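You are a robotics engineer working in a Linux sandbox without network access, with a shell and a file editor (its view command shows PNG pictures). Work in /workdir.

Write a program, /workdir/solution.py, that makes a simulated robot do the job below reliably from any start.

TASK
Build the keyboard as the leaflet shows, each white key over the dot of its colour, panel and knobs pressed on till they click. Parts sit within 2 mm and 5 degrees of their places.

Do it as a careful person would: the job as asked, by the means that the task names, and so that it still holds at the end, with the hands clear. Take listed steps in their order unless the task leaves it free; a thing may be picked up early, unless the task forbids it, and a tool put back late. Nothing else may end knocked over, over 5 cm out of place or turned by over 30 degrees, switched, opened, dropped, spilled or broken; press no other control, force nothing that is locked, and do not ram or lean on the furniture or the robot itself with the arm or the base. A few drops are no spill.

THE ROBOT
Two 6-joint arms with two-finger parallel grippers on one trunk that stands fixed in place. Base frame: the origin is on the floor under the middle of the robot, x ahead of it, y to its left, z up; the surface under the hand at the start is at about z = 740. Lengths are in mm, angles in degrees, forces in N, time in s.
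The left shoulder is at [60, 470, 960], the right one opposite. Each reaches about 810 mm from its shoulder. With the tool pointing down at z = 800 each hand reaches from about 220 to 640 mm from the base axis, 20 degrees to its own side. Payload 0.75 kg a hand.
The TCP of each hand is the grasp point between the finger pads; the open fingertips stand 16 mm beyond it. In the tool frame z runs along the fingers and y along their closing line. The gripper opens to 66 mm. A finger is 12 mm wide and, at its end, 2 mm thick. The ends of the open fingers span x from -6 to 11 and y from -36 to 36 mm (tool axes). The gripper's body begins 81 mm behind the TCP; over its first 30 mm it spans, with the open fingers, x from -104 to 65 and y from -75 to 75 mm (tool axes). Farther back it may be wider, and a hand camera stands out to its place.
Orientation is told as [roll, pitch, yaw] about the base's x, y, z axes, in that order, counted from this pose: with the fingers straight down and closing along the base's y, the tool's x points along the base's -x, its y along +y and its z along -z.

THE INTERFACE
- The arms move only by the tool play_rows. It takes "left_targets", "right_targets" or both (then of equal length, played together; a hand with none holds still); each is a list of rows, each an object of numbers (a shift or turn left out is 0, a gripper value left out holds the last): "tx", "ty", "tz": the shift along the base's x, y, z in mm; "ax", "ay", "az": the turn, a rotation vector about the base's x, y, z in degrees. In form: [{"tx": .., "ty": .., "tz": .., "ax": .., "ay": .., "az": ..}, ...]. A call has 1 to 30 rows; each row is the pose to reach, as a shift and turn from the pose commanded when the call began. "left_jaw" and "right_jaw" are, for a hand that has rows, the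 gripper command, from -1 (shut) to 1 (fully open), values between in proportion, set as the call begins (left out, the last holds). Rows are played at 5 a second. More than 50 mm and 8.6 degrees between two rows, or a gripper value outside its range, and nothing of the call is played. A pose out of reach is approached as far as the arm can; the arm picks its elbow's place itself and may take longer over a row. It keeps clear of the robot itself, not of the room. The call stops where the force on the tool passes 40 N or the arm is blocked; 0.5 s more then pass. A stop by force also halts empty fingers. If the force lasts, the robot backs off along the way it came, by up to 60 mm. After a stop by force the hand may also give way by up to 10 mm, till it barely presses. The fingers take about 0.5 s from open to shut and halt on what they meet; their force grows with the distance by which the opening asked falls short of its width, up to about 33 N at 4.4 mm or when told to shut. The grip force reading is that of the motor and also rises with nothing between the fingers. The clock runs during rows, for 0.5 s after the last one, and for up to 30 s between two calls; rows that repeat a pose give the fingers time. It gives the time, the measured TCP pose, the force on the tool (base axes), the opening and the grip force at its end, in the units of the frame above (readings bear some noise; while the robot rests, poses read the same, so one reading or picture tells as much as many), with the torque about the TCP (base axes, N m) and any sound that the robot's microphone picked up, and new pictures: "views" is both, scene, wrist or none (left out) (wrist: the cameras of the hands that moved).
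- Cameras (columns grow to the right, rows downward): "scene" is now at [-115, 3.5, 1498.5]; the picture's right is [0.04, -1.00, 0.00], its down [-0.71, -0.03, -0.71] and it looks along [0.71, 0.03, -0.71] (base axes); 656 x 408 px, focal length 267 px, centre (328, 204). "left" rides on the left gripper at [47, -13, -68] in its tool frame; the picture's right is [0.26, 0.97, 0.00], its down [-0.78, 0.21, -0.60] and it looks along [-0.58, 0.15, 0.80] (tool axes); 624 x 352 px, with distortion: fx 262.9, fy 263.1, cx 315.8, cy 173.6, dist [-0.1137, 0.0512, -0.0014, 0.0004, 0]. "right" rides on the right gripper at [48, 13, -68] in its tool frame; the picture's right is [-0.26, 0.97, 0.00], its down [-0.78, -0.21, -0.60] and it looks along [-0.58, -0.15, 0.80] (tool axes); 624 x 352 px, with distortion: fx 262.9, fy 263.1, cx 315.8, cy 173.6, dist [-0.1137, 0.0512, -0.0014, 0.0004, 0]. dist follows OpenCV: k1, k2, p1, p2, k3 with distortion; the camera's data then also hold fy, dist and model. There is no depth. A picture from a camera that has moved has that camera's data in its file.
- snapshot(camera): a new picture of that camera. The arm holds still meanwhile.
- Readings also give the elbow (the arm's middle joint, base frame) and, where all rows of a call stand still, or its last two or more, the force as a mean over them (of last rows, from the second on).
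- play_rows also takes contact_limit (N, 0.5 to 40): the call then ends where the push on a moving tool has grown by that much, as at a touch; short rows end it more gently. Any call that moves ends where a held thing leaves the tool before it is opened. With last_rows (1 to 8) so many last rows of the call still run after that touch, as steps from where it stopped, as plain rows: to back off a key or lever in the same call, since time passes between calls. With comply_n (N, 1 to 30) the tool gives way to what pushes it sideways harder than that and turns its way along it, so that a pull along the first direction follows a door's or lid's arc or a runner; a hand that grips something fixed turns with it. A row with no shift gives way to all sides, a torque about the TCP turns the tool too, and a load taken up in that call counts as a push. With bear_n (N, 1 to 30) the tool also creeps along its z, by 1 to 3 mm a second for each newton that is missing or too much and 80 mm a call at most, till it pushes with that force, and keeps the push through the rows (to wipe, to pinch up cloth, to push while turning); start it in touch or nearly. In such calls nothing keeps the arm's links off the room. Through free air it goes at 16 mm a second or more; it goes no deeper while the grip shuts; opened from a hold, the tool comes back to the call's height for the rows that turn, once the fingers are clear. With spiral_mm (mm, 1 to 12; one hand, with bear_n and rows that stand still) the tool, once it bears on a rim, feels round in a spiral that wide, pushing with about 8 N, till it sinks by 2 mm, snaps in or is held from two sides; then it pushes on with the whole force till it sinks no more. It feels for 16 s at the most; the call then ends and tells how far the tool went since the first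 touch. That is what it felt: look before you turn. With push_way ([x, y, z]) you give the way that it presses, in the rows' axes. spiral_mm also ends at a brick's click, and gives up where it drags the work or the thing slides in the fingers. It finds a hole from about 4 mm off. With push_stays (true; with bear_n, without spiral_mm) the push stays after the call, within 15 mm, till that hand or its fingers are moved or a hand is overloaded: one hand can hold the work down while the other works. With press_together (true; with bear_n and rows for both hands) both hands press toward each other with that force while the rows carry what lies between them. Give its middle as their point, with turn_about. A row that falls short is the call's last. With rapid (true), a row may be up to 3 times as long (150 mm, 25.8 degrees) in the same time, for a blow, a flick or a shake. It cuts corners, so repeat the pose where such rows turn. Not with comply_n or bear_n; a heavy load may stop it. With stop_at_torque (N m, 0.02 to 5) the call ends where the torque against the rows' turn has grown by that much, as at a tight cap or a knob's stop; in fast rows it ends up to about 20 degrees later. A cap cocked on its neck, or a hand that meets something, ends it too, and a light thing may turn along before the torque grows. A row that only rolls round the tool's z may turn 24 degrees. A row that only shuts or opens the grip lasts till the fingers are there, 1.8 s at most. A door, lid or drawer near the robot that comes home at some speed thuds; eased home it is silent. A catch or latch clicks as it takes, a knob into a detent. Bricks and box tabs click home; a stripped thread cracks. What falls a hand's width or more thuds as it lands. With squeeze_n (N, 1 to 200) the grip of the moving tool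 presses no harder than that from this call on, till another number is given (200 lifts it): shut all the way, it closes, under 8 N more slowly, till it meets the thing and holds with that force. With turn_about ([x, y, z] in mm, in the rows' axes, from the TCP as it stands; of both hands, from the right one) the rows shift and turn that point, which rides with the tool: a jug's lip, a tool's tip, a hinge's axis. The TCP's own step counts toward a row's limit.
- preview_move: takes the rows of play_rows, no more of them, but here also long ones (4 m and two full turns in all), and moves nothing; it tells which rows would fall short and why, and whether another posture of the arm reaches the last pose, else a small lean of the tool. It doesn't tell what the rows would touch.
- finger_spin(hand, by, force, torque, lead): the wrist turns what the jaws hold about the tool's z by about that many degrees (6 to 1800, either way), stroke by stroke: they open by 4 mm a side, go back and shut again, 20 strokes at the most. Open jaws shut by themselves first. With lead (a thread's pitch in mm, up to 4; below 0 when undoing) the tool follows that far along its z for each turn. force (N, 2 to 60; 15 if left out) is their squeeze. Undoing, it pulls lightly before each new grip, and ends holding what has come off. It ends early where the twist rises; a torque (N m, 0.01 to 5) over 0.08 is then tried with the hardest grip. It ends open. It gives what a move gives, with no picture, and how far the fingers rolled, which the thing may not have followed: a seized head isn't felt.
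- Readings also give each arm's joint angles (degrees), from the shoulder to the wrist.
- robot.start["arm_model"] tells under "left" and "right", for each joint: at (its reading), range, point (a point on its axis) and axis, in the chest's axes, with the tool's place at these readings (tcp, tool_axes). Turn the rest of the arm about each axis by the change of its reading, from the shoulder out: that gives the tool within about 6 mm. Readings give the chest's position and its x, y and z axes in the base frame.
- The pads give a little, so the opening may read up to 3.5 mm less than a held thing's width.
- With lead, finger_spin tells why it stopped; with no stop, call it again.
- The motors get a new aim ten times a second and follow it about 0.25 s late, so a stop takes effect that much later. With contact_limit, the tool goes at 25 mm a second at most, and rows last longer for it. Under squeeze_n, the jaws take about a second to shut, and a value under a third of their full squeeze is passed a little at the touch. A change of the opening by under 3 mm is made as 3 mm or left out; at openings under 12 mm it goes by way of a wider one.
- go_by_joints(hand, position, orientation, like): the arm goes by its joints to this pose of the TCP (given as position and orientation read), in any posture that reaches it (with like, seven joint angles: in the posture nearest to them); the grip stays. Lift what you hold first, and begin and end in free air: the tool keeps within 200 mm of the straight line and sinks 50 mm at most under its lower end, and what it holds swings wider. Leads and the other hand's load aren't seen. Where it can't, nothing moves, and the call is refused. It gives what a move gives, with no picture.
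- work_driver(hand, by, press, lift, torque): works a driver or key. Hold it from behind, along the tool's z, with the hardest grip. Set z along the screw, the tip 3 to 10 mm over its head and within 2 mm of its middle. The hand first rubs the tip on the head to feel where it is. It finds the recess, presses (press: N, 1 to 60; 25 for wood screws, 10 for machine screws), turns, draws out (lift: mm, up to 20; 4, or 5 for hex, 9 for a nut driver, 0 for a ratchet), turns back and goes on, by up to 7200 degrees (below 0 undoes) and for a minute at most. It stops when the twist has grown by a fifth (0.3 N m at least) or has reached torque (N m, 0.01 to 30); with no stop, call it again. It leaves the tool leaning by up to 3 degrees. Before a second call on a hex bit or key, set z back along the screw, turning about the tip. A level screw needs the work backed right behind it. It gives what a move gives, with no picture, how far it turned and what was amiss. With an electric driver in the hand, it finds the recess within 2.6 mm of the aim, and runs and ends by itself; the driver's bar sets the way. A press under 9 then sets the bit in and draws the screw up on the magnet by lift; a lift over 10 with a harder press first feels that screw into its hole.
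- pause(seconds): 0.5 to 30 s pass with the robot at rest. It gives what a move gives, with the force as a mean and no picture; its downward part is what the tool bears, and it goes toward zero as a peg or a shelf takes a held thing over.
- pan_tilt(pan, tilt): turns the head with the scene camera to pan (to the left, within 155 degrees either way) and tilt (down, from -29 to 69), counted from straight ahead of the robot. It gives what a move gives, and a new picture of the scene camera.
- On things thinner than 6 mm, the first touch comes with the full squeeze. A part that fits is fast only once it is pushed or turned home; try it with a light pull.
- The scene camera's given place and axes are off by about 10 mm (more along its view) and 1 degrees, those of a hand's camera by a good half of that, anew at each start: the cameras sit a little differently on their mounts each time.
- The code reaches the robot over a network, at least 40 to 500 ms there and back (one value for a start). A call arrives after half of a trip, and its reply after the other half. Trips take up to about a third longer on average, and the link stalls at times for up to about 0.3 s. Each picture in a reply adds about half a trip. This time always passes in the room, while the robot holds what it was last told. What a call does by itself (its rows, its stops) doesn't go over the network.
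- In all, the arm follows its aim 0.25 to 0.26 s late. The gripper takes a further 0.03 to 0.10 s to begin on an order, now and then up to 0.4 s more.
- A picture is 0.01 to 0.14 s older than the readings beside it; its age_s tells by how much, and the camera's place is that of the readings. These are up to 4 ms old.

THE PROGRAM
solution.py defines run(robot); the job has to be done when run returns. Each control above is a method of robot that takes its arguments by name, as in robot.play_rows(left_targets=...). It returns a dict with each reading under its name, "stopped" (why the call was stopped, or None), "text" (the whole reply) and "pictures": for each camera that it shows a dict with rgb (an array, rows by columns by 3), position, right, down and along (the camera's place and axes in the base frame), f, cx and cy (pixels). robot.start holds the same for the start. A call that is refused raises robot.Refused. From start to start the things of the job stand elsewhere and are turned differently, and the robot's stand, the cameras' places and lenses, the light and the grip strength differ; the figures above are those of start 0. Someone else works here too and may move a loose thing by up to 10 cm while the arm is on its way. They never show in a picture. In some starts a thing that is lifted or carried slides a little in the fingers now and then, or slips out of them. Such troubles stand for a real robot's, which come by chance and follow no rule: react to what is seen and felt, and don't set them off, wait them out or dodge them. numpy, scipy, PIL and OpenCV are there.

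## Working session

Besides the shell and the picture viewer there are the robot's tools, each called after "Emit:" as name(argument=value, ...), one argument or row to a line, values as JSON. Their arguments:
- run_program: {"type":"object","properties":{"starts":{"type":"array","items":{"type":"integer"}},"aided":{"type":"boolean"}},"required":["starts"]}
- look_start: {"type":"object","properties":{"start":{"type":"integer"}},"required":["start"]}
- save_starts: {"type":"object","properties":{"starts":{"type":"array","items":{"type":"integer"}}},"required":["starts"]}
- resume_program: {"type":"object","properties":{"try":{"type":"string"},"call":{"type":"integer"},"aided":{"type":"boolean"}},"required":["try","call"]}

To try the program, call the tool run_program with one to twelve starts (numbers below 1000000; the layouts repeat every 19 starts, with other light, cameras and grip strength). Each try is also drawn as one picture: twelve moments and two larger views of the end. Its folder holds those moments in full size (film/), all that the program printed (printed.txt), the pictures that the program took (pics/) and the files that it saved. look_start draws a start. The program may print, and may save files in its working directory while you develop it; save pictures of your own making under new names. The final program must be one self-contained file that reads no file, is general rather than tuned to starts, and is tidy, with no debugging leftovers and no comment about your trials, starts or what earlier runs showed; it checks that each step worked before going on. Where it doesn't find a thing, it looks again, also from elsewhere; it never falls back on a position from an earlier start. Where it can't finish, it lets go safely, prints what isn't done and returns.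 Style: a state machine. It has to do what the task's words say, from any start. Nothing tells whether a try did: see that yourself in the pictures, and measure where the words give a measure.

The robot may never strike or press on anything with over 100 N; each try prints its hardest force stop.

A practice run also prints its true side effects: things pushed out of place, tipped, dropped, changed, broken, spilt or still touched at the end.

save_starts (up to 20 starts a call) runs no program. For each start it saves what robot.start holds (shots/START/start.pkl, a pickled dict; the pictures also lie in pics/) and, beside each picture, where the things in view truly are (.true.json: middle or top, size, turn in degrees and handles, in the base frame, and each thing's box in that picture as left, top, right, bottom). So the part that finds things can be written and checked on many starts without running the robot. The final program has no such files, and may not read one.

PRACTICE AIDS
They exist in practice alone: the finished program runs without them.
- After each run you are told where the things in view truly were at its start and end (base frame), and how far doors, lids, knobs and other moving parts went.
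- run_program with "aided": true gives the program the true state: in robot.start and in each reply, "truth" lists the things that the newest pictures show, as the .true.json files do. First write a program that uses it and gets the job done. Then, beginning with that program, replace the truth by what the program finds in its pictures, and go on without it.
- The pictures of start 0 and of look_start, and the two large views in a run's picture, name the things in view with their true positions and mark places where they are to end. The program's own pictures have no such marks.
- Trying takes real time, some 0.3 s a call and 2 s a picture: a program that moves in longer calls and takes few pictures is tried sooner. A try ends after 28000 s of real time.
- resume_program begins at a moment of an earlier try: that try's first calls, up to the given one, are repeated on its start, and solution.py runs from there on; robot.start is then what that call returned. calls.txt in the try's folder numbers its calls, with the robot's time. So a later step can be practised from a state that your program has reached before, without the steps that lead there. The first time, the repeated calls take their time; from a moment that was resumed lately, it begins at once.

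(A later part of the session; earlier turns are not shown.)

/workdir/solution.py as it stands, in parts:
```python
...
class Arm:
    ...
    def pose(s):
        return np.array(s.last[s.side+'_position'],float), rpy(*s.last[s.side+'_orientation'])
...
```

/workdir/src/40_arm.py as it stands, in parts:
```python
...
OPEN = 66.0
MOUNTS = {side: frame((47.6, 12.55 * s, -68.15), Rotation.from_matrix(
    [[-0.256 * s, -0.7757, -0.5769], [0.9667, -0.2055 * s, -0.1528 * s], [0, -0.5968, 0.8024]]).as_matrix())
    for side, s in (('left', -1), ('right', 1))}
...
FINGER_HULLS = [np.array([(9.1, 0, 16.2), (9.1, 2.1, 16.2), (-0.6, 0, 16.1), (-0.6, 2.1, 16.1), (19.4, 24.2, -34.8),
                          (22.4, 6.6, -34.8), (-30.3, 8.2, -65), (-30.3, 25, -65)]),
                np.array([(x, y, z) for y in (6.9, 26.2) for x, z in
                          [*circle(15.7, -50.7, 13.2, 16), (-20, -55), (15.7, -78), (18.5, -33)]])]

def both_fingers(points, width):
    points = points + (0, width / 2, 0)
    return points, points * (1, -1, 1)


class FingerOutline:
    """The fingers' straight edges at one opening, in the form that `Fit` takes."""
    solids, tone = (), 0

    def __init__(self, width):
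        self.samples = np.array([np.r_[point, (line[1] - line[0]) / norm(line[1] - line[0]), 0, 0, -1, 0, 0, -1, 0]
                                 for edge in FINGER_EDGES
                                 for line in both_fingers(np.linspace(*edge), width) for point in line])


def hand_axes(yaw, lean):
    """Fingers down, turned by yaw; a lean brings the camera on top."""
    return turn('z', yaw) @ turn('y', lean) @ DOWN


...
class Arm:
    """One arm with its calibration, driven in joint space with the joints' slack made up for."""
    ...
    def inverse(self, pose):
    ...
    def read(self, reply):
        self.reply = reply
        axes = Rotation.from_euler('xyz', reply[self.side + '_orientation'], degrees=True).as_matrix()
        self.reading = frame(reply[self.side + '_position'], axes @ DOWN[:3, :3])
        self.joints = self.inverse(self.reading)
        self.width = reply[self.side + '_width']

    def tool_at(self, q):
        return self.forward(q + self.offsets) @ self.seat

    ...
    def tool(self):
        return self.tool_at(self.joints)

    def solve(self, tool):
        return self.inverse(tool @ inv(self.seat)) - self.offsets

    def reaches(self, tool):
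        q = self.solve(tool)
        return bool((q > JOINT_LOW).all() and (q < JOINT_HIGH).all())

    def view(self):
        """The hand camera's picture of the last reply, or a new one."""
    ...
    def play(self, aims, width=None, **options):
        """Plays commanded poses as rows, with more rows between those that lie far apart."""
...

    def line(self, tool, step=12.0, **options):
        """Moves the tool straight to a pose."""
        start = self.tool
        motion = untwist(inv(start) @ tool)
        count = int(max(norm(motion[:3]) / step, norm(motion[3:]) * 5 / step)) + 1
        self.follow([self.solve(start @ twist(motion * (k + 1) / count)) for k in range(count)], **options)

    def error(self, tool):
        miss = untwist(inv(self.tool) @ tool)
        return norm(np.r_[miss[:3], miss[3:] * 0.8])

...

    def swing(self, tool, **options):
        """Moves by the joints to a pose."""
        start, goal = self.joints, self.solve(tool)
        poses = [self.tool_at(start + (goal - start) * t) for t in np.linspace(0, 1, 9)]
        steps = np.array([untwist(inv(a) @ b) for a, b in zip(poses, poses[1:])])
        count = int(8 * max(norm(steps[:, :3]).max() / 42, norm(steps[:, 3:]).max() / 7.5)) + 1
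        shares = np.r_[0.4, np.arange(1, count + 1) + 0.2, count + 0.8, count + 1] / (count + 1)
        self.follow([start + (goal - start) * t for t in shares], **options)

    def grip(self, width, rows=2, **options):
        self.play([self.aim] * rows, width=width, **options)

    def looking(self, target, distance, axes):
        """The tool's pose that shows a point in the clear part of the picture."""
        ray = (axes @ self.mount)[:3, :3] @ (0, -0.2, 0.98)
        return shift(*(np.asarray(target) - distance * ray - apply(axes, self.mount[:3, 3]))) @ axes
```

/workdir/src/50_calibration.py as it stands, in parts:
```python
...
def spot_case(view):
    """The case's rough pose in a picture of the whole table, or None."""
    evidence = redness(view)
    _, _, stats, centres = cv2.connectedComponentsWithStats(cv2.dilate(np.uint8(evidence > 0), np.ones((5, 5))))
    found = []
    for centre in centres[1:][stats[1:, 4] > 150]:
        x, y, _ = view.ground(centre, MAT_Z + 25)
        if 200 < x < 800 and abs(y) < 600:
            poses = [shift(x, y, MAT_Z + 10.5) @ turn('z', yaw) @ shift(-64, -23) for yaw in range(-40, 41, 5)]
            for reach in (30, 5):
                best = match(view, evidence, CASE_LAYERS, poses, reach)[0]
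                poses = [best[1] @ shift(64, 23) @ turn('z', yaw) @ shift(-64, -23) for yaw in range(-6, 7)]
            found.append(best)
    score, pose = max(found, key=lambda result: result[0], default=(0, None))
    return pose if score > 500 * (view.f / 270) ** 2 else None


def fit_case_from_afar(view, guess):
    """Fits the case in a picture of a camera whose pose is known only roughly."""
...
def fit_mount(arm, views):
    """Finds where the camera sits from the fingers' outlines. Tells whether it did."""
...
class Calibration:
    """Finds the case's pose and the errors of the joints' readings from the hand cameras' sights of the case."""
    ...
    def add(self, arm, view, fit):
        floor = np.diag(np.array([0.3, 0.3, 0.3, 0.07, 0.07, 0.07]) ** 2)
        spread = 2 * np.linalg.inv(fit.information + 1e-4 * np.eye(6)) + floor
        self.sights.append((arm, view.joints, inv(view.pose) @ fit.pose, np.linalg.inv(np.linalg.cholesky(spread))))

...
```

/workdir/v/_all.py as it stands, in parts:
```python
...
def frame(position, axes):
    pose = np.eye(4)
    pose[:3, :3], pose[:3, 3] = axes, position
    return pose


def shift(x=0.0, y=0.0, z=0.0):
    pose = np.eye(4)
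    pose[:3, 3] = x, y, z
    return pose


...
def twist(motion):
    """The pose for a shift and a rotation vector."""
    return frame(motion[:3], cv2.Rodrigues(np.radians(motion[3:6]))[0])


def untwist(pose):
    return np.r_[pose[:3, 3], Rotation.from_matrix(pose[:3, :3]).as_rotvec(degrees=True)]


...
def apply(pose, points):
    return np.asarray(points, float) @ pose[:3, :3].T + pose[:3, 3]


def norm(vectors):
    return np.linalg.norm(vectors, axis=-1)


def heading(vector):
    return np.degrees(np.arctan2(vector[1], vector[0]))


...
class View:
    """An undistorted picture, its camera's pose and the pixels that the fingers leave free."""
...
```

View /workdir/v/a.png

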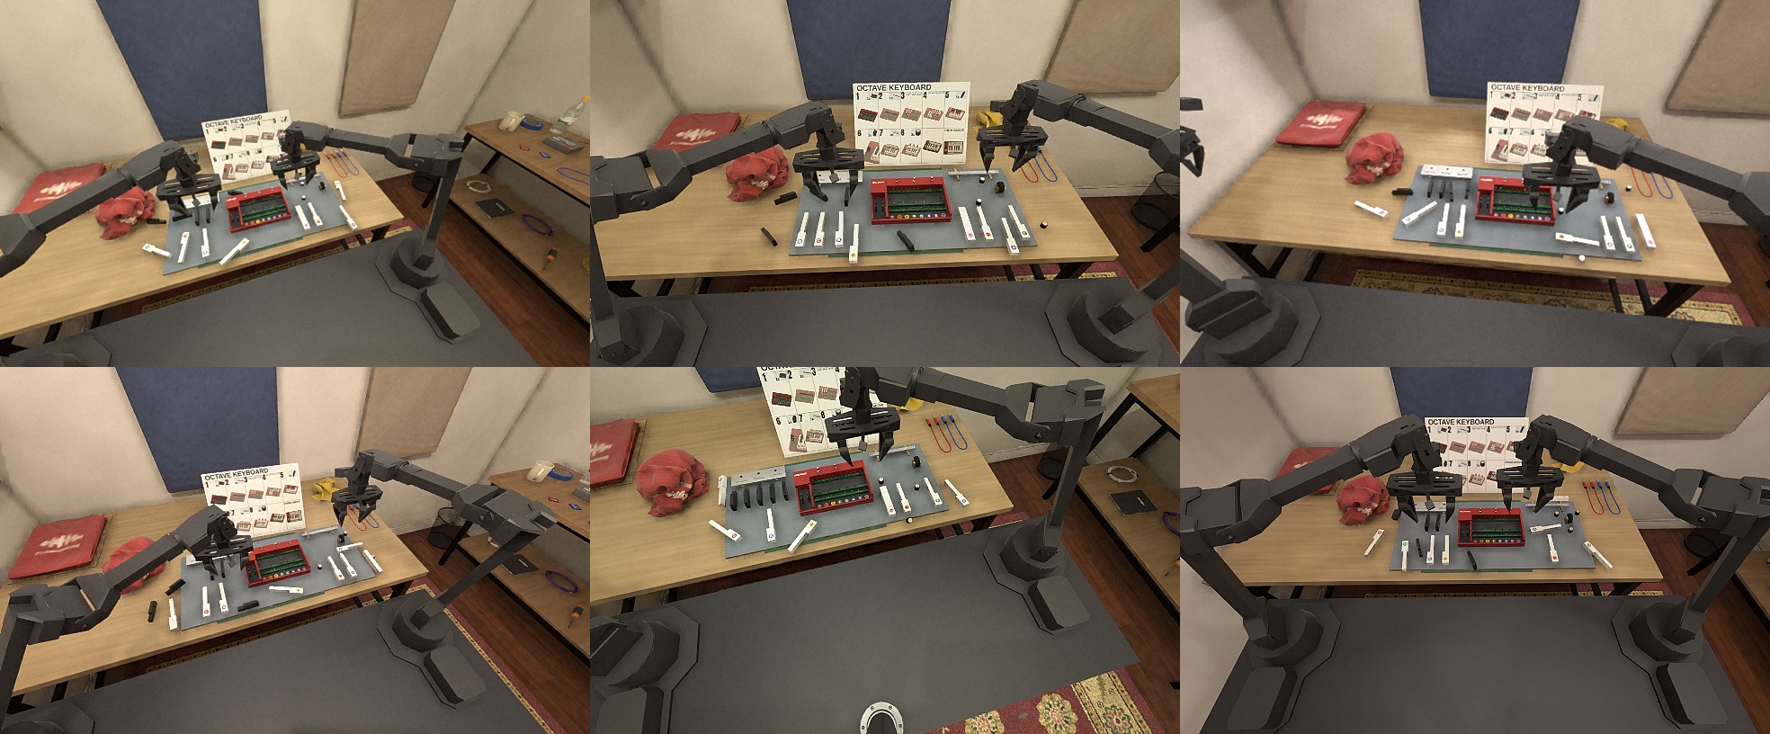

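```bash
cd /workdir && python3 - <<'E'
s=open('src/50_calibration.py').read()
s=s.replace("""            found.append(best)
""","""            found += [best] if best[1][0, 3] > 250 else []
""")
open('src/50_calibration.py','w').write(s)
s=open('src/40_arm.py').read()
s=s.replace('''def both_fingers(points, width):''','''BODY = np.array([(x, y, -81) for x in np.linspace(-30, 30, 6) for y in np.linspace(-75, 75, 14)]
                + [(x, y, z) for x, z in ((-42, -81), (-54, -81), (-66, -81), (-78, -85), (-91, -90), (-104, -95),
                                          (-104, -108), (-104, -121), (-104, -135), (42, -70), (54, -62), (66, -55),
                                          (72, -66), (76, -78)) for y in np.linspace(-33, 33, 7)])
FINGER = np.concatenate([np.linspace(FINGER_HULLS[0][i], FINGER_HULLS[0][j], n) for i, j, n in
                         ((0, 2, 4), (1, 3, 4), (0, 5, 14), (1, 4, 14), (2, 6, 22), (3, 7, 22))])
TRAVEL_Z = 828.0


def both_fingers(points, width):''')
s=s.replace('''class FingerOutline:''','''def hand_points(width):
    return np.concatenate([BODY, *both_fingers(FINGER, width)])


class FingerOutline:''')
a=s.index('    def line(self'); b=s.index('    def error(self')
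s=s[:a]+'''    def straight(self, start, goal, step):
        motion = untwist(inv(start) @ goal)
        count = int(max(norm(motion[:3]) / step, norm(motion[3:]) * 5 / step)) + 1
        return [self.solve(start @ twist(motion * (k + 1) / count)) for k in range(count)]

    def line(self, tool, step=12.0, **options):
        """Moves the tool straight to a pose."""
        self.follow(self.straight(self.tool, tool, step), **options)

'''+s[b:]
a=s.index('    def swing(self'); b=s.index('    def grip(self')
s=s[:a]+'''    def lifted(self, tool):
        """The pose, raised till the hand and its load are at travelling height."""
        points = hand_points(OPEN)
        if self.load is not None:
            points = np.r_[points, apply(self.load.held, self.load.shape.corners)]
        return shift(z=max(0.0, TRAVEL_Z - apply(tool, points)[:, 2].min())) @ tool

    def travel(self, tool, **options):
        """Goes up to travelling height, across by the joints, and down to a pose."""
        here = self.tool
        up, over = self.lifted(here), self.lifted(tool)
        start, goal = self.solve(up), self.solve(over)
        poses = [self.tool_at(start + (goal - start) * t) for t in np.linspace(0, 1, 9)]
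        steps = np.array([untwist(inv(a) @ b) for a, b in zip(poses, poses[1:])])
        count = int(8 * max(norm(steps[:, :3]).max() / 42, norm(steps[:, 3:]).max() / 7.5)) + 1
        path = self.straight(here, up, 20.0) if up[2, 3] > here[2, 3] + 1 else []
        for t in np.r_[0.4, np.arange(1, count + 1) + 0.1, count + 0.7, count + 1] / (count + 1):
            path.append(self.solve(self.lifted(self.tool_at(start + (goal - start) * t))))
        self.follow(path + (self.straight(over, tool, 15.0) if over[2, 3] > tool[2, 3] + 1 else []), **options)

    def park(self):
        self.travel(self.tool_at(np.array([-15.0, 5, 105, 0, 65, -80])))

'''+s[b:]
open('src/40_arm.py','w').write(s)
E
cat > tools/build.sh <<'E'
#!/bin/bash
# build.sh [experiment file]: joins src (and an experiment) into solution.py
cd /workdir; cat src/*.py $1 > solution.py; python3 -m py_compile solution.py && wc -l solution.py
E
chmod +x tools/build.sh; mkdir -p exp; cat > exp/collect.py <<'E'
import pickle
def run(robot):
    LOG=dict(moves=[],views=[],start=robot.start)
    old=Arm.follow
    def follow(self,path,**kw):
        b=self.joints; lag={k:v.copy() for k,v in self.lag.items()}
        try: old(self,path,**kw)
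        except Blocked as e: print('BLOCKED',e,self.reply['text'][-300:])
        LOG['moves'].append(dict(side=self.side,before=b,path=np.array(path),after=self.joints,way=self.way,lag=lag,aim=self.inverse(self.aim),t=self.reply['t']))
    Arm.follow=follow
    def rec(tag,arm): LOG['views'].append((tag,arm.side,arm.reply))
    np.set_printoptions(linewidth=200,suppress=True,precision=2)
    try:
        arms=[Arm(robot,s) for s in ('left','right')]
        for a in arms: a.park()
        r=robot.pan_tilt(pan=0,tilt=48); p=r['pictures']['scene']; LOG['scene']=r
        case=spot_case(View(p,frame(p['position'],np.c_[p['right'],p['down'],p['along']]))); print('case',case[:3,3],heading(case[:3,0]))
        cal=Calibration(arms,case)
        for a in arms:
            mid=apply(cal.case,(64,23,15)); spot=np.array([mid[0],-330*a.sign,750.]); az=heading(spot-a.shoulder)
            a.travel(a.looking(spot,230,hand_axes(az-90*a.sign,10)),views='wrist',width=66)
            vs=[a.view()]; rec('finger',a)
            for w in (42,22):
                a.grip(w,3,views='wrist'); vs.append(a.view()); rec('finger',a)
            print(a.side,'mount',fit_mount(a,vs),untwist(inv(MOUNTS[a.side])@a.mount))
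            for turn_,lean,dist in ((-150,40,210),(-90,10,190),(0,-10,190),(-30,20,230),(-120,45,150),(150,40,170)):
                mid=apply(cal.case,(64,23,15)); az=heading(mid-a.shoulder)
                for pull in range(0,200,15):
                    g=a.looking(mid,dist,hand_axes(az+turn_*a.sign,lean))
                    ax=np.cross([0,0,1],mid-a.shoulder); ax/=norm(ax)
                    g=shift(*mid)@twist(np.r_[0,0,0,-ax*pull/4])@shift(*-mid)@g
                    if a.reaches(g) and a.reaches(a.lifted(g)): break
                else: print('unreach',turn_); continue
                a.travel(g,views='wrist',width=66,rest=2); v=a.view(); rec('cal',a)
                f=fit_case_from_afar(v,cal.case)
                print(a.side,turn_,pull,round(f.share,2),round(f.count),untwist(inv(cal.case)@f.pose))
                if f.share>.45: cal.add(a,v,f); cal.solve()
            for x,y in ((-40,250),(-40,430),(130,430),(130,250),(-70,60)):
                spot=apply(cal.case,(x,23-y*a.sign,-10)); az=heading(spot-a.shoulder)
                for lean in (0,-10,-20,10):
                    g=a.looking(spot,300,hand_axes(az*.5,lean))
                    if a.reaches(g): a.travel(g,views='wrist',rest=2); rec('survey',a); break
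                else: print('unreach',x,y)
            things={}
            for _,_,r in LOG['views']+[(0,0,LOG['scene'])]:
                for t in r.get('truth',[]): things[(t['name'],tuple(t['centre']))]=t
            want=['control','black','red','teal','yellow','purple'] if a.side=='left' else ['contact','modul','knob','orange','green','blue','pink']
            rng=np.random.default_rng(int(robot.start['right_position'][0]*10))
            want=want[:3 if a.side=='right' else 2]+list(rng.choice(want[3 if a.side=='right' else 2:],1))
            for name in want:
                c=[t for t in things.values() if name in t['name']]
                if not c: print('no',name); continue
                t=c[rng.integers(len(c))]; spot=np.array(t['centre']); az=heading(spot-a.shoulder); n=0
                for k in range(200):
                    g=a.looking(spot,rng.uniform(135,175) if name in('control','contact') else rng.uniform(120,150),hand_axes(az+rng.uniform(-165,165),rng.uniform(-15,45)))
                    g=shift(z=max(0,800-apply(g,hand_points(66))[:,2].min()))@g
                    if a.reaches(g) and a.reaches(a.lifted(g)):
                        a.travel(g,rest=2); 
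                        e0=a.error(g); es=[]
                        for _ in range(3 if n==0 else 0): a.line(g,6.); es.append(round(a.error(g),2))
                        a.view(); rec(name,a); n+=1
                        if es: print(name,'err',round(e0,2),es)
                        if n==2: break
            a.park()
        print(cal.solve().std(0),cal.case[:3,3],cal.values)
        LOG['cal']=dict(case=cal.case,arms={a.side:(a.offsets,a.seat,a.mount) for a in arms})
    finally:
        pickle.dump(LOG,open('log.pkl','wb'))
E
tools/build.sh exp/collect.py
```

```text
720 solution.py
```

Emit:
run_program(
  starts=[0,13,14,17,18,9],
  aided=true,
)

```text
start 0: the program crashed; ended at 84 s after 24 calls; force stops 0; side effects: none; picture: runs/010_start0/film.png
truly, at the start (base frame, mm): red dot piano key middle [355.0, 170.0, 757.0], turned -93.0 degrees; black piano key middle [487.0, 55.0, 762.0], turned -88.0 degrees; orange dot piano key middle [312.0, -494.0, 755.0], turned 165.0 degrees; black piano key middle [487.0, 98.0, 762.0], turned -92.0 degrees; yellow dot piano key middle [583.0, -58.0, 757.0], turned -178.0 degrees; green dot piano key middle [450.0, -325.0, 757.0], turned 174.0 degrees; black piano key middle [356.0, 261.0, 762.0], turned -55.0 degrees; teal dot piano key middle [470.0, 326.0, 748.0], turned -6.0 degrees; black piano key middle [498.0, 225.0, 762.0], turned -110.0 degrees; blue dot piano key middle [438.0, -526.0, 748.0], turned -85.0 degrees; black piano key middle [338.0, 332.0, 753.0], turned 62.0 degrees; purple dot piano key middle [337.0, 104.0, 757.0], turned -85.0 degrees; pink dot piano key middle [355.0, -280.0, 757.0], turned -89.0 degrees; contact strip middle [580.0, -360.0, 761.0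], turned -90.0 degrees; modulation wheel middle [495.0, -430.0, 771.0], turned -90.0 degrees; control panel middle [577.0, 140.0, 761.0], turned -90.0 degrees
truly, at the end (base frame, mm): red dot piano key middle [355.0, 170.0, 757.0], turned -93.0 degrees; black piano key middle [487.0, 55.0, 762.0], turned -88.0 degrees; orange dot piano key middle [312.0, -494.0, 755.0], turned 165.0 degrees; black piano key middle [487.0, 98.0, 762.0], turned -92.0 degrees; yellow dot piano key middle [583.0, -58.0, 757.0], turned -178.0 degrees; green dot piano key middle [450.0, -325.0, 757.0], turned 174.0 degrees; black piano key middle [356.0, 261.0, 762.0], turned -55.0 degrees; teal dot piano key middle [470.0, 326.0, 748.0], turned -6.0 degrees; black piano key middle [498.0, 225.0, 762.0], turned -110.0 degrees; blue dot piano key middle [438.0, -526.0, 748.0], turned -85.0 degrees; black piano key middle [338.0, 332.0, 753.0], turned 62.0 degrees; purple dot piano key middle [337.0, 104.0, 757.0], turned -85.0 degrees; pink dot piano key middle [355.0, -280.0, 757.0], turned -89.0 degrees; contact strip middle [580.0, -360.0, 761.0], turned -90.0 degrees; modulation wheel middle [495.0, -430.0, 771.0], turned -90.0 degrees; control panel middle [577.0, 140.0, 761.0], turned -90.0 degrees
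case [ 395.78 -114.06  759.5 ] 0.0
left mount True [ 2.81  0.03 -1.05 -0.37 -0.42 -0.14]
left -150 0 0.83 627 [ -4.13 -17.24   7.26  -0.55   4.23   2.01]
left -90 105 0.84 563 [-1.47 -0.69 -1.26 -0.03 -0.55 -0.1 ]
left 0 30 0.79 513 [-1.48 -0.51  0.01 -0.01  0.28 -0.18]
left -30 135 0.81 737 [-0.13 -0.53  0.19 -0.14  0.15 -0.08]
left -120 75 0.82 513 [-0.21 -0.35  0.15  0.09  0.25 -0.01]
left 150 0 0.88 573 [-0.49  0.15 -0.01 -0.09 -0.05 -0.05]
Traceback (most recent call last):
  File "solution.py", line 713, in run
    a.view(); rec(name,a); n+=1
    ~~~~~~^^
  File "solution.py", line 446, in view
    self.read(self.robot.snapshot(camera=self.side))
    ~~~~~~~~~^^^^^^^^^^^^^^^^^^^^^^^^^^^^^^^^^^^^^^^
  File "solution.py", line 424, in read
    axes = Rotation.from_euler('xyz', reply[self.side + '_orientation'], degrees=True).as_matrix()
                                      ~~~~~^^^^^^^^^^^^^^^^^^^^^^^^^^^^
KeyError: 'left_orientation'

start 13: the program crashed; ended at 79 s after 24 calls; force stops 0; side effects: none; picture: runs/010_start13/film.png
truly, at the start (base frame, mm): red dot piano key middle [405.0, 120.0, 757.0], turned -93.0 degrees; black piano key middle [340.0, -19.0, 762.0], turned 2.0 degrees; orange dot piano key middle [405.0, -385.0, 757.0], turned -90.0 degrees; black piano key middle [537.0, 48.0, 762.0], turned -92.0 degrees; yellow dot piano key middle [363.0, -164.0, 757.0], turned -22.0 degrees; green dot piano key middle [493.0, -498.0, 757.0], turned 179.0 degrees; black piano key middle [537.0, 91.0, 762.0], turned -91.0 degrees; teal dot piano key middle [396.0, 237.0, 748.0], turned 96.0 degrees; black piano key middle [429.0, 304.0, 753.0], turned 83.0 degrees; blue dot piano key middle [405.0, -440.0, 757.0],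 turned -90.0 degrees; black piano key middle [506.0, 228.0, 760.0], turned 26.0 degrees; purple dot piano key middle [405.0, 65.0, 757.0], turned -87.0 degrees; pink dot piano key middle [394.0, -552.0, 751.0], turned -89.0 degrees; contact strip middle [630.0, -410.0, 761.0], turned -90.0 degrees; modulation wheel middle [544.0, -480.0, 771.0], turned -90.0 degrees; control panel middle [627.0, 90.0, 761.0], turned -90.0 degrees
truly, at the end (base frame, mm): red dot piano key middle [405.0, 120.0, 757.0], turned -93.0 degrees; black piano key middle [340.0, -19.0, 762.0], turned 2.0 degrees; orange dot piano key middle [405.0, -385.0, 757.0], turned -90.0 degrees; black piano key middle [537.0, 48.0, 762.0], turned -92.0 degrees; yellow dot piano key middle [363.0, -164.0, 757.0], turned -22.0 degrees; green dot piano key middle [493.0, -498.0, 757.0], turned 179.0 degrees; black piano key middle [537.0, 91.0, 762.0], turned -91.0 degrees; teal dot piano key middle [396.0, 237.0, 748.0], turned 96.0 degrees; black piano key middle [429.0, 304.0, 753.0], turned 83.0 degrees; blue dot piano key middle [405.0, -440.0, 757.0], turned -90.0 degrees; black piano key middle [506.0, 228.0, 760.0], turned 26.0 degrees; purple dot piano key middle [405.0, 65.0, 757.0], turned -87.0 degrees; pink dot piano key middle [394.0, -552.0, 751.0], turned -89.0 degrees; contact strip middle [630.0, -410.0, 761.0], turned -90.0 degrees; modulation wheel middle [544.0, -480.0, 771.0], turned -90.0 degrees; control panel middle [627.0, 90.0, 761.0], turned -90.0 degrees
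case [ 449.92 -176.2   759.5 ] -2.0
left mount True [ 3.72  1.41 -5.29 -1.2   0.18  0.05]
left -150 45 0.9 643 [-6.08 -4.19 16.63 -2.39  4.51  3.07]
left -90 165 0.87 573 [-0.21 -0.84 -1.73  0.18 -0.35  0.21]
left 0 90 0.82 613 [-1.54 -0.28 -0.47  0.05  0.35 -0.27]
left -30 180 0.83 792 [-0.41  0.11  0.33 -0.1   0.1  -0.05]
unreach -120
left 150 45 0.86 553 [ 0.28 -0.09  0.34  0.12  0.24  0.12]
Traceback (most recent call last):
  File "solution.py", line 713, in run
    a.view(); rec(name,a); n+=1
    ~~~~~~^^
  File "solution.py", line 446, in view
    self.read(self.robot.snapshot(camera=self.side))
    ~~~~~~~~~^^^^^^^^^^^^^^^^^^^^^^^^^^^^^^^^^^^^^^^
  File "solution.py", line 424, in read
    axes = Rotation.from_euler('xyz', reply[self.side + '_orientation'], degrees=True).as_matrix()
                                      ~~~~~^^^^^^^^^^^^^^^^^^^^^^^^^^^^
KeyError: 'left_orientation'

start 14: the program crashed; ended at 78 s after 24 calls; force stops 0; side effects: none; picture: runs/010_start14/film.png
truly, at the start (base frame, mm): red dot piano key middle [423.0, 355.0, 757.0], turned -48.0 degrees; black piano key middle [537.0, 155.0, 762.0], turned -88.0 degrees; orange dot piano key middle [405.0, -235.0, 757.0], turned -90.0 degrees; black piano key middle [537.0, 198.0, 762.0], turned -92.0 degrees; yellow dot piano key middle [336.0, 116.0, 757.0], turned 47.0 degrees; green dot piano key middle [405.0, -345.0, 757.0], turned -89.0 degrees; black piano key middle [537.0, 241.0, 762.0], turned -91.0 degrees; teal dot piano key middle [598.0, 372.0, 752.0], turned 87.0 degrees; black piano key middle [537.0, 284.0, 762.0], turned -88.0 degrees; blue dot piano key middle [386.0, -426.0, 748.0], turned -75.0 degrees; black piano key middle [537.0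, 327.0, 762.0], turned -92.0 degrees; purple dot piano key middle [405.0, 215.0, 757.0], turned -87.0 degrees; pink dot piano key middle [405.0, -180.0, 757.0], turned -89.0 degrees; contact strip middle [630.0, -260.0, 761.0], turned -90.0 degrees; modulation wheel middle [545.0, -330.0, 771.0], turned -90.0 degrees; control panel middle [627.0, 240.0, 761.0], turned -90.0 degrees
truly, at the end (base frame, mm): red dot piano key middle [423.0, 355.0, 757.0], turned -48.0 degrees; black piano key middle [537.0, 155.0, 762.0], turned -88.0 degrees; orange dot piano key middle [405.0, -235.0, 757.0], turned -90.0 degrees; black piano key middle [537.0, 198.0, 762.0], turned -92.0 degrees; yellow dot piano key middle [336.0, 116.0, 757.0], turned 47.0 degrees; green dot piano key middle [405.0, -345.0, 757.0], turned -89.0 degrees; black piano key middle [537.0, 241.0, 762.0], turned -91.0 degrees; teal dot piano key middle [598.0, 372.0, 752.0], turned 87.0 degrees; black piano key middle [537.0, 284.0, 762.0], turned -88.0 degrees; blue dot piano key middle [386.0, -426.0, 748.0], turned -75.0 degrees; black piano key middle [537.0, 327.0, 762.0], turned -92.0 degrees; purple dot piano key middle [405.0, 215.0, 757.0], turned -87.0 degrees; pink dot piano key middle [405.0, -180.0, 757.0], turned -89.0 degrees; contact strip middle [630.0, -260.0, 761.0], turned -90.0 degrees; modulation wheel middle [545.0, -330.0, 771.0], turned -90.0 degrees; control panel middle [627.0, 240.0, 761.0], turned -90.0 degrees
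case [451.35 -12.98 759.5 ] 0.0
left mount True [  1.04   0.33 -13.81  -0.29   0.34  -0.48]
left -150 0 0.8 583 [ -6.38 -22.36  17.37  -2.99   6.01   4.04]
left -90 75 0.84 504 [-2.16 -2.04 -0.17 -0.27 -0.3  -0.36]
left 0 0 0.77 561 [-0.66 -0.53  0.25 -0.45  0.03 -0.29]
left -30 105 0.77 747 [-0.13 -0.43  0.13 -0.21  0.05  0.03]
left -120 15 0.76 429 [-0.24 -0.2  -0.54 -0.39 -0.29  0.21]
left 150 0 0.82 512 [-0.33 -0.83  0.58 -0.08 -0.04 -0.15]
Traceback (most recent call last):
  File "solution.py", line 713, in run
    a.view(); rec(name,a); n+=1
    ~~~~~~^^
  File "solution.py", line 446, in view
    self.read(self.robot.snapshot(camera=self.side))
    ~~~~~~~~~^^^^^^^^^^^^^^^^^^^^^^^^^^^^^^^^^^^^^^^
  File "solution.py", line 424, in read
    axes = Rotation.from_euler('xyz', reply[self.side + '_orientation'], degrees=True).as_matrix()
                                      ~~~~~^^^^^^^^^^^^^^^^^^^^^^^^^^^^
KeyError: 'left_orientation'

start 17: the program crashed; ended at 79 s after 24 calls; force stops 0; side effects: none; picture: runs/010_start17/film.png
truly, at the start (base frame, mm): red dot piano key middle [447.0, 390.0, 748.0], turned 72.0 degrees; black piano key middle [355.0, 12.0, 762.0], turned -70.0 degrees; orange dot piano key middle [405.0, -285.0, 757.0], turned -90.0 degrees; black piano key middle [537.0, 148.0, 762.0], turned -92.0 degrees; yellow dot piano key middle [405.0, 110.0, 757.0], turned -87.0 degrees; green dot piano key middle [372.0, -445.0, 755.0], turned 121.0 degrees; black piano key middle [537.0, 191.0, 762.0], turned -91.0 degrees; teal dot piano key middle [380.0, 258.0, 757.0], turned 95.0 degrees; black piano key middle [607.0, 329.0, 746.0], turned 99.0 degrees; blue dot piano key middle [503.0, -279.0, 757.0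], turned -168.0 degrees; black piano key middle [414.0, 209.0, 762.0], turned 106.0 degrees; purple dot piano key middle [405.0, 165.0, 757.0], turned -87.0 degrees; pink dot piano key middle [678.0, -348.0, 752.0], turned 2.0 degrees; contact strip middle [630.0, -310.0, 761.0], turned -90.0 degrees; modulation wheel middle [544.0, -380.0, 771.0], turned -90.0 degrees; control panel middle [627.0, 190.0, 761.0], turned -90.0 degrees
truly, at the end (base frame, mm): red dot piano key middle [447.0, 390.0, 748.0], turned 72.0 degrees; black piano key middle [355.0, 12.0, 762.0], turned -70.0 degrees; orange dot piano key middle [405.0, -285.0, 757.0], turned -90.0 degrees; black piano key middle [537.0, 148.0, 762.0], turned -92.0 degrees; yellow dot piano key middle [405.0, 110.0, 757.0], turned -87.0 degrees; green dot piano key middle [372.0, -445.0, 755.0], turned 121.0 degrees; black piano key middle [537.0, 191.0, 762.0], turned -91.0 degrees; teal dot piano key middle [380.0, 258.0, 757.0], turned 95.0 degrees; black piano key middle [607.0, 329.0, 746.0], turned 99.0 degrees; blue dot piano key middle [503.0, -279.0, 757.0], turned -168.0 degrees; black piano key middle [414.0, 209.0, 762.0], turned 106.0 degrees; purple dot piano key middle [405.0, 165.0, 757.0], turned -87.0 degrees; pink dot piano key middle [678.0, -348.0, 752.0], turned 2.0 degrees; contact strip middle [630.0, -310.0, 761.0], turned -90.0 degrees; modulation wheel middle [544.0, -380.0, 771.0], turned -90.0 degrees; control panel middle [627.0, 190.0, 761.0], turned -90.0 degrees
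case [439.4  -87.95 759.5 ] 0.0
left mount True [ 4.02  5.64  1.97 -1.6   0.41  0.15]
left -150 0 0.79 681 [ 1.71  4.18 -0.27  0.62 -0.11  0.29]
left -90 105 0.87 507 [-0.73 -1.75 -0.2  -0.37 -1.05 -0.01]
left 0 15 0.82 534 [-1.12 -0.01  0.26  0.16  0.59  0.02]
left -30 120 0.83 751 [-0.12 -0.07  0.12 -0.13  0.06 -0.07]
left -120 60 0.79 433 [-0.36  0.31 -0.29  0.02  0.06 -0.1 ]
left 150 0 0.86 497 [ 0.15 -0.41  0.72 -0.07  0.35 -0.05]
Traceback (most recent call last):
  File "solution.py", line 713, in run
    a.view(); rec(name,a); n+=1
    ~~~~~~^^
  File "solution.py", line 446, in view
    self.read(self.robot.snapshot(camera=self.side))
    ~~~~~~~~~^^^^^^^^^^^^^^^^^^^^^^^^^^^^^^^^^^^^^^^
  File "solution.py", line 424, in read
    axes = Rotation.from_euler('xyz', reply[self.side + '_orientation'], degrees=True).as_matrix()
                                      ~~~~~^^^^^^^^^^^^^^^^^^^^^^^^^^^^
KeyError: 'left_orientation'

start 18: the program crashed; ended at 77 s after 24 calls; force stops 0; side effects: none; picture: runs/010_start18/film.png
truly, at the start (base frame, mm): red dot piano key middle [341.0, 275.0, 757.0], turned 100.0 degrees; black piano key middle [487.0, 155.0, 762.0], turned -88.0 degrees; orange dot piano key middle [412.0, -242.0, 757.0], turned 101.0 degrees; black piano key middle [487.0, 198.0, 762.0], turned -92.0 degrees; yellow dot piano key middle [250.0, 118.0, 751.0], turned 176.0 degrees; green dot piano key middle [355.0, -345.0, 757.0], turned -89.0 degrees; black piano key middle [482.0, 434.0, 753.0], turned -89.0 degrees; teal dot piano key middle [355.0, 325.0, 757.0], turned -93.0 degrees; black piano key middle [535.0, 385.0, 753.0], turned -61.0 degrees; blue dot piano key middle [355.0, -290.0, 757.0], turned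 -90.0 degrees; black piano key middle [325.0, 387.0, 758.0], turned 48.0 degrees; purple dot piano key middle [355.0, 215.0, 757.0], turned -87.0 degrees; pink dot piano key middle [302.0, -172.0, 757.0], turned -170.0 degrees; contact strip middle [580.0, -260.0, 761.0], turned -90.0 degrees; modulation wheel middle [494.0, -330.0, 771.0], turned -90.0 degrees; control panel middle [577.0, 240.0, 761.0], turned -90.0 degrees
truly, at the end (base frame, mm): red dot piano key middle [341.0, 275.0, 757.0], turned 100.0 degrees; black piano key middle [487.0, 155.0, 762.0], turned -88.0 degrees; orange dot piano key middle [412.0, -242.0, 757.0], turned 101.0 degrees; black piano key middle [487.0, 198.0, 762.0], turned -92.0 degrees; yellow dot piano key middle [250.0, 118.0, 751.0], turned 176.0 degrees; green dot piano key middle [355.0, -345.0, 757.0], turned -89.0 degrees; black piano key middle [482.0, 434.0, 753.0], turned -89.0 degrees; teal dot piano key middle [355.0, 325.0, 757.0], turned -93.0 degrees; black piano key middle [535.0, 385.0, 753.0], turned -61.0 degrees; blue dot piano key middle [355.0, -290.0, 757.0], turned -90.0 degrees; black piano key middle [325.0, 387.0, 758.0], turned 48.0 degrees; purple dot piano key middle [355.0, 215.0, 757.0], turned -87.0 degrees; pink dot piano key middle [302.0, -172.0, 757.0], turned -170.0 degrees; contact strip middle [580.0, -260.0, 761.0], turned -90.0 degrees; modulation wheel middle [494.0, -330.0, 771.0], turned -90.0 degrees; control panel middle [577.0, 240.0, 761.0], turned -90.0 degrees
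case [394.33 -30.38 759.5 ] 0.0
left mount True [ 0.37  3.39 13.34 -0.94 -0.33  0.26]
left -150 0 0.8 703 [-3.64 -1.93  7.7  -0.83  3.05  1.69]
left -90 45 0.9 560 [-3.18 -3.13 -0.72 -0.44 -0.13 -0.74]
left 0 0 0.8 562 [-0.24 -1.76  0.34 -0.36 -0.16 -0.09]
left -30 75 0.82 779 [-0.08 -0.12 -0.15 -0.16  0.02 -0.04]
left -120 0 0.76 494 [-0.17  0.11 -0.8   0.   -0.19  0.05]
left 150 0 0.88 563 [ 0.23 -0.13  0.35  0.02  0.1  -0.02]
Traceback (most recent call last):
  File "solution.py", line 713, in run
    a.view(); rec(name,a); n+=1
    ~~~~~~^^
  File "solution.py", line 446, in view
    self.read(self.robot.snapshot(camera=self.side))
    ~~~~~~~~~^^^^^^^^^^^^^^^^^^^^^^^^^^^^^^^^^^^^^^^
  File "solution.py", line 424, in read
    axes = Rotation.from_euler('xyz', reply[self.side + '_orientation'], degrees=True).as_matrix()
                                      ~~~~~^^^^^^^^^^^^^^^^^^^^^^^^^^^^
KeyError: 'left_orientation'

start 9: the program crashed; ended at 88 s after 24 calls; force stops 0; side effects: none; picture: runs/010_start9/film.png
truly, at the start (base frame, mm): red dot piano key middle [482.0, 414.0, 748.0], turned -21.0 degrees; black piano key middle [595.0, 103.0, 762.0], turned 88.0 degrees; orange dot piano key middle [417.0, -247.0, 757.0], turned 172.0 degrees; black piano key middle [577.0, 159.0, 762.0], turned 101.0 degrees; yellow dot piano key middle [455.0, 110.0, 757.0], turned -87.0 degrees; green dot piano key middle [455.0, -395.0, 757.0], turned -89.0 degrees; black piano key middle [587.0, 191.0, 762.0], turned -91.0 degrees; teal dot piano key middle [473.0, 243.0, 757.0], turned -133.0 degrees; black piano key middle [587.0, 234.0, 762.0], turned -88.0 degrees; blue dot piano key middle [455.0, -340.0, 757.0], turned -90.0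 degrees; black piano key middle [560.0, 329.0, 760.0], turned -3.0 degrees; purple dot piano key middle [455.0, 165.0, 757.0], turned -87.0 degrees; pink dot piano key middle [482.0, -467.0, 748.0], turned -90.0 degrees; contact strip middle [680.0, -310.0, 761.0], turned -90.0 degrees; modulation wheel middle [594.0, -380.0, 771.0], turned -90.0 degrees; control panel middle [677.0, 190.0, 761.0], turned -90.0 degrees
truly, at the end (base frame, mm): red dot piano key middle [482.0, 414.0, 748.0], turned -21.0 degrees; black piano key middle [595.0, 103.0, 762.0], turned 88.0 degrees; orange dot piano key middle [417.0, -247.0, 757.0], turned 172.0 degrees; black piano key middle [577.0, 159.0, 762.0], turned 101.0 degrees; yellow dot piano key middle [455.0, 110.0, 757.0], turned -87.0 degrees; green dot piano key middle [455.0, -395.0, 757.0], turned -89.0 degrees; black piano key middle [587.0, 191.0, 762.0], turned -91.0 degrees; teal dot piano key middle [473.0, 243.0, 757.0], turned -133.0 degrees; black piano key middle [587.0, 234.0, 762.0], turned -88.0 degrees; blue dot piano key middle [455.0, -340.0, 757.0], turned -90.0 degrees; black piano key middle [560.0, 329.0, 760.0], turned -3.0 degrees; purple dot piano key middle [455.0, 165.0, 757.0], turned -87.0 degrees; pink dot piano key middle [482.0, -467.0, 748.0], turned -90.0 degrees; contact strip middle [680.0, -310.0, 761.0], turned -90.0 degrees; modulation wheel middle [594.0, -380.0, 771.0], turned -90.0 degrees; control panel middle [677.0, 190.0, 761.0], turned -90.0 degrees
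case [489.51 -85.75 759.5 ] 0.0
left mount True [ 5.59 -4.09  6.9  -0.88  0.25 -0.18]
left -150 0 0.78 675 [-6.01  3.01 13.69 -1.89  5.41  1.4 ]
left -90 120 0.86 579 [ 0.26 -1.21 -0.06 -0.09 -0.64  0.16]
left 0 45 0.8 648 [-0.63 -0.14 -0.13 -0.14  0.37 -0.12]
left -30 150 0.83 851 [ 0.19 -0.   -0.03 -0.06 -0.05  0.03]
left -120 120 0.84 593 [-1.32 -0.61 -0.77 -0.22 -0.33 -0.09]
left 150 0 0.87 595 [-0.16 -0.1   0.96 -0.04  0.17 -0.17]
Traceback (most recent call last):
  File "solution.py", line 713, in run
    a.view(); rec(name,a); n+=1
    ~~~~~~^^
  File "solution.py", line 446, in view
    self.read(self.robot.snapshot(camera=self.side))
    ~~~~~~~~~^^^^^^^^^^^^^^^^^^^^^^^^^^^^^^^^^^^^^^^
  File "solution.py", line 424, in read
    axes = Rotation.from_euler('xyz', reply[self.side + '_orientation'], degrees=True).as_matrix()
                                      ~~~~~^^^^^^^^^^^^^^^^^^^^^^^^^^^^
KeyError: 'left_orientation'
```

```bash
cd /workdir && python3 - <<'E'
s=open('src/40_arm.py').read()
s=s.replace("""            self.read(self.robot.snapshot(camera=self.side))
""","""            self.play([self.aim], views='wrist')
""")
open('src/40_arm.py','w').write(s)
s=open('exp/collect.py').read()
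s=s.replace("def run(robot):\n","import builtins\ndef print(*a):\n    with open('out.txt','a') as f: builtins.print(*a,file=f)\ndef run(robot):\n")
open('exp/collect.py','w').write(s)
E
tools/build.sh exp/collect.py; cat runs/010_start0/calls.txt | tail -3
```

```text
723 solution.py
22 82.4 s play_rows
23 83.8 s play_rows
24 84.0 s snapshot
```

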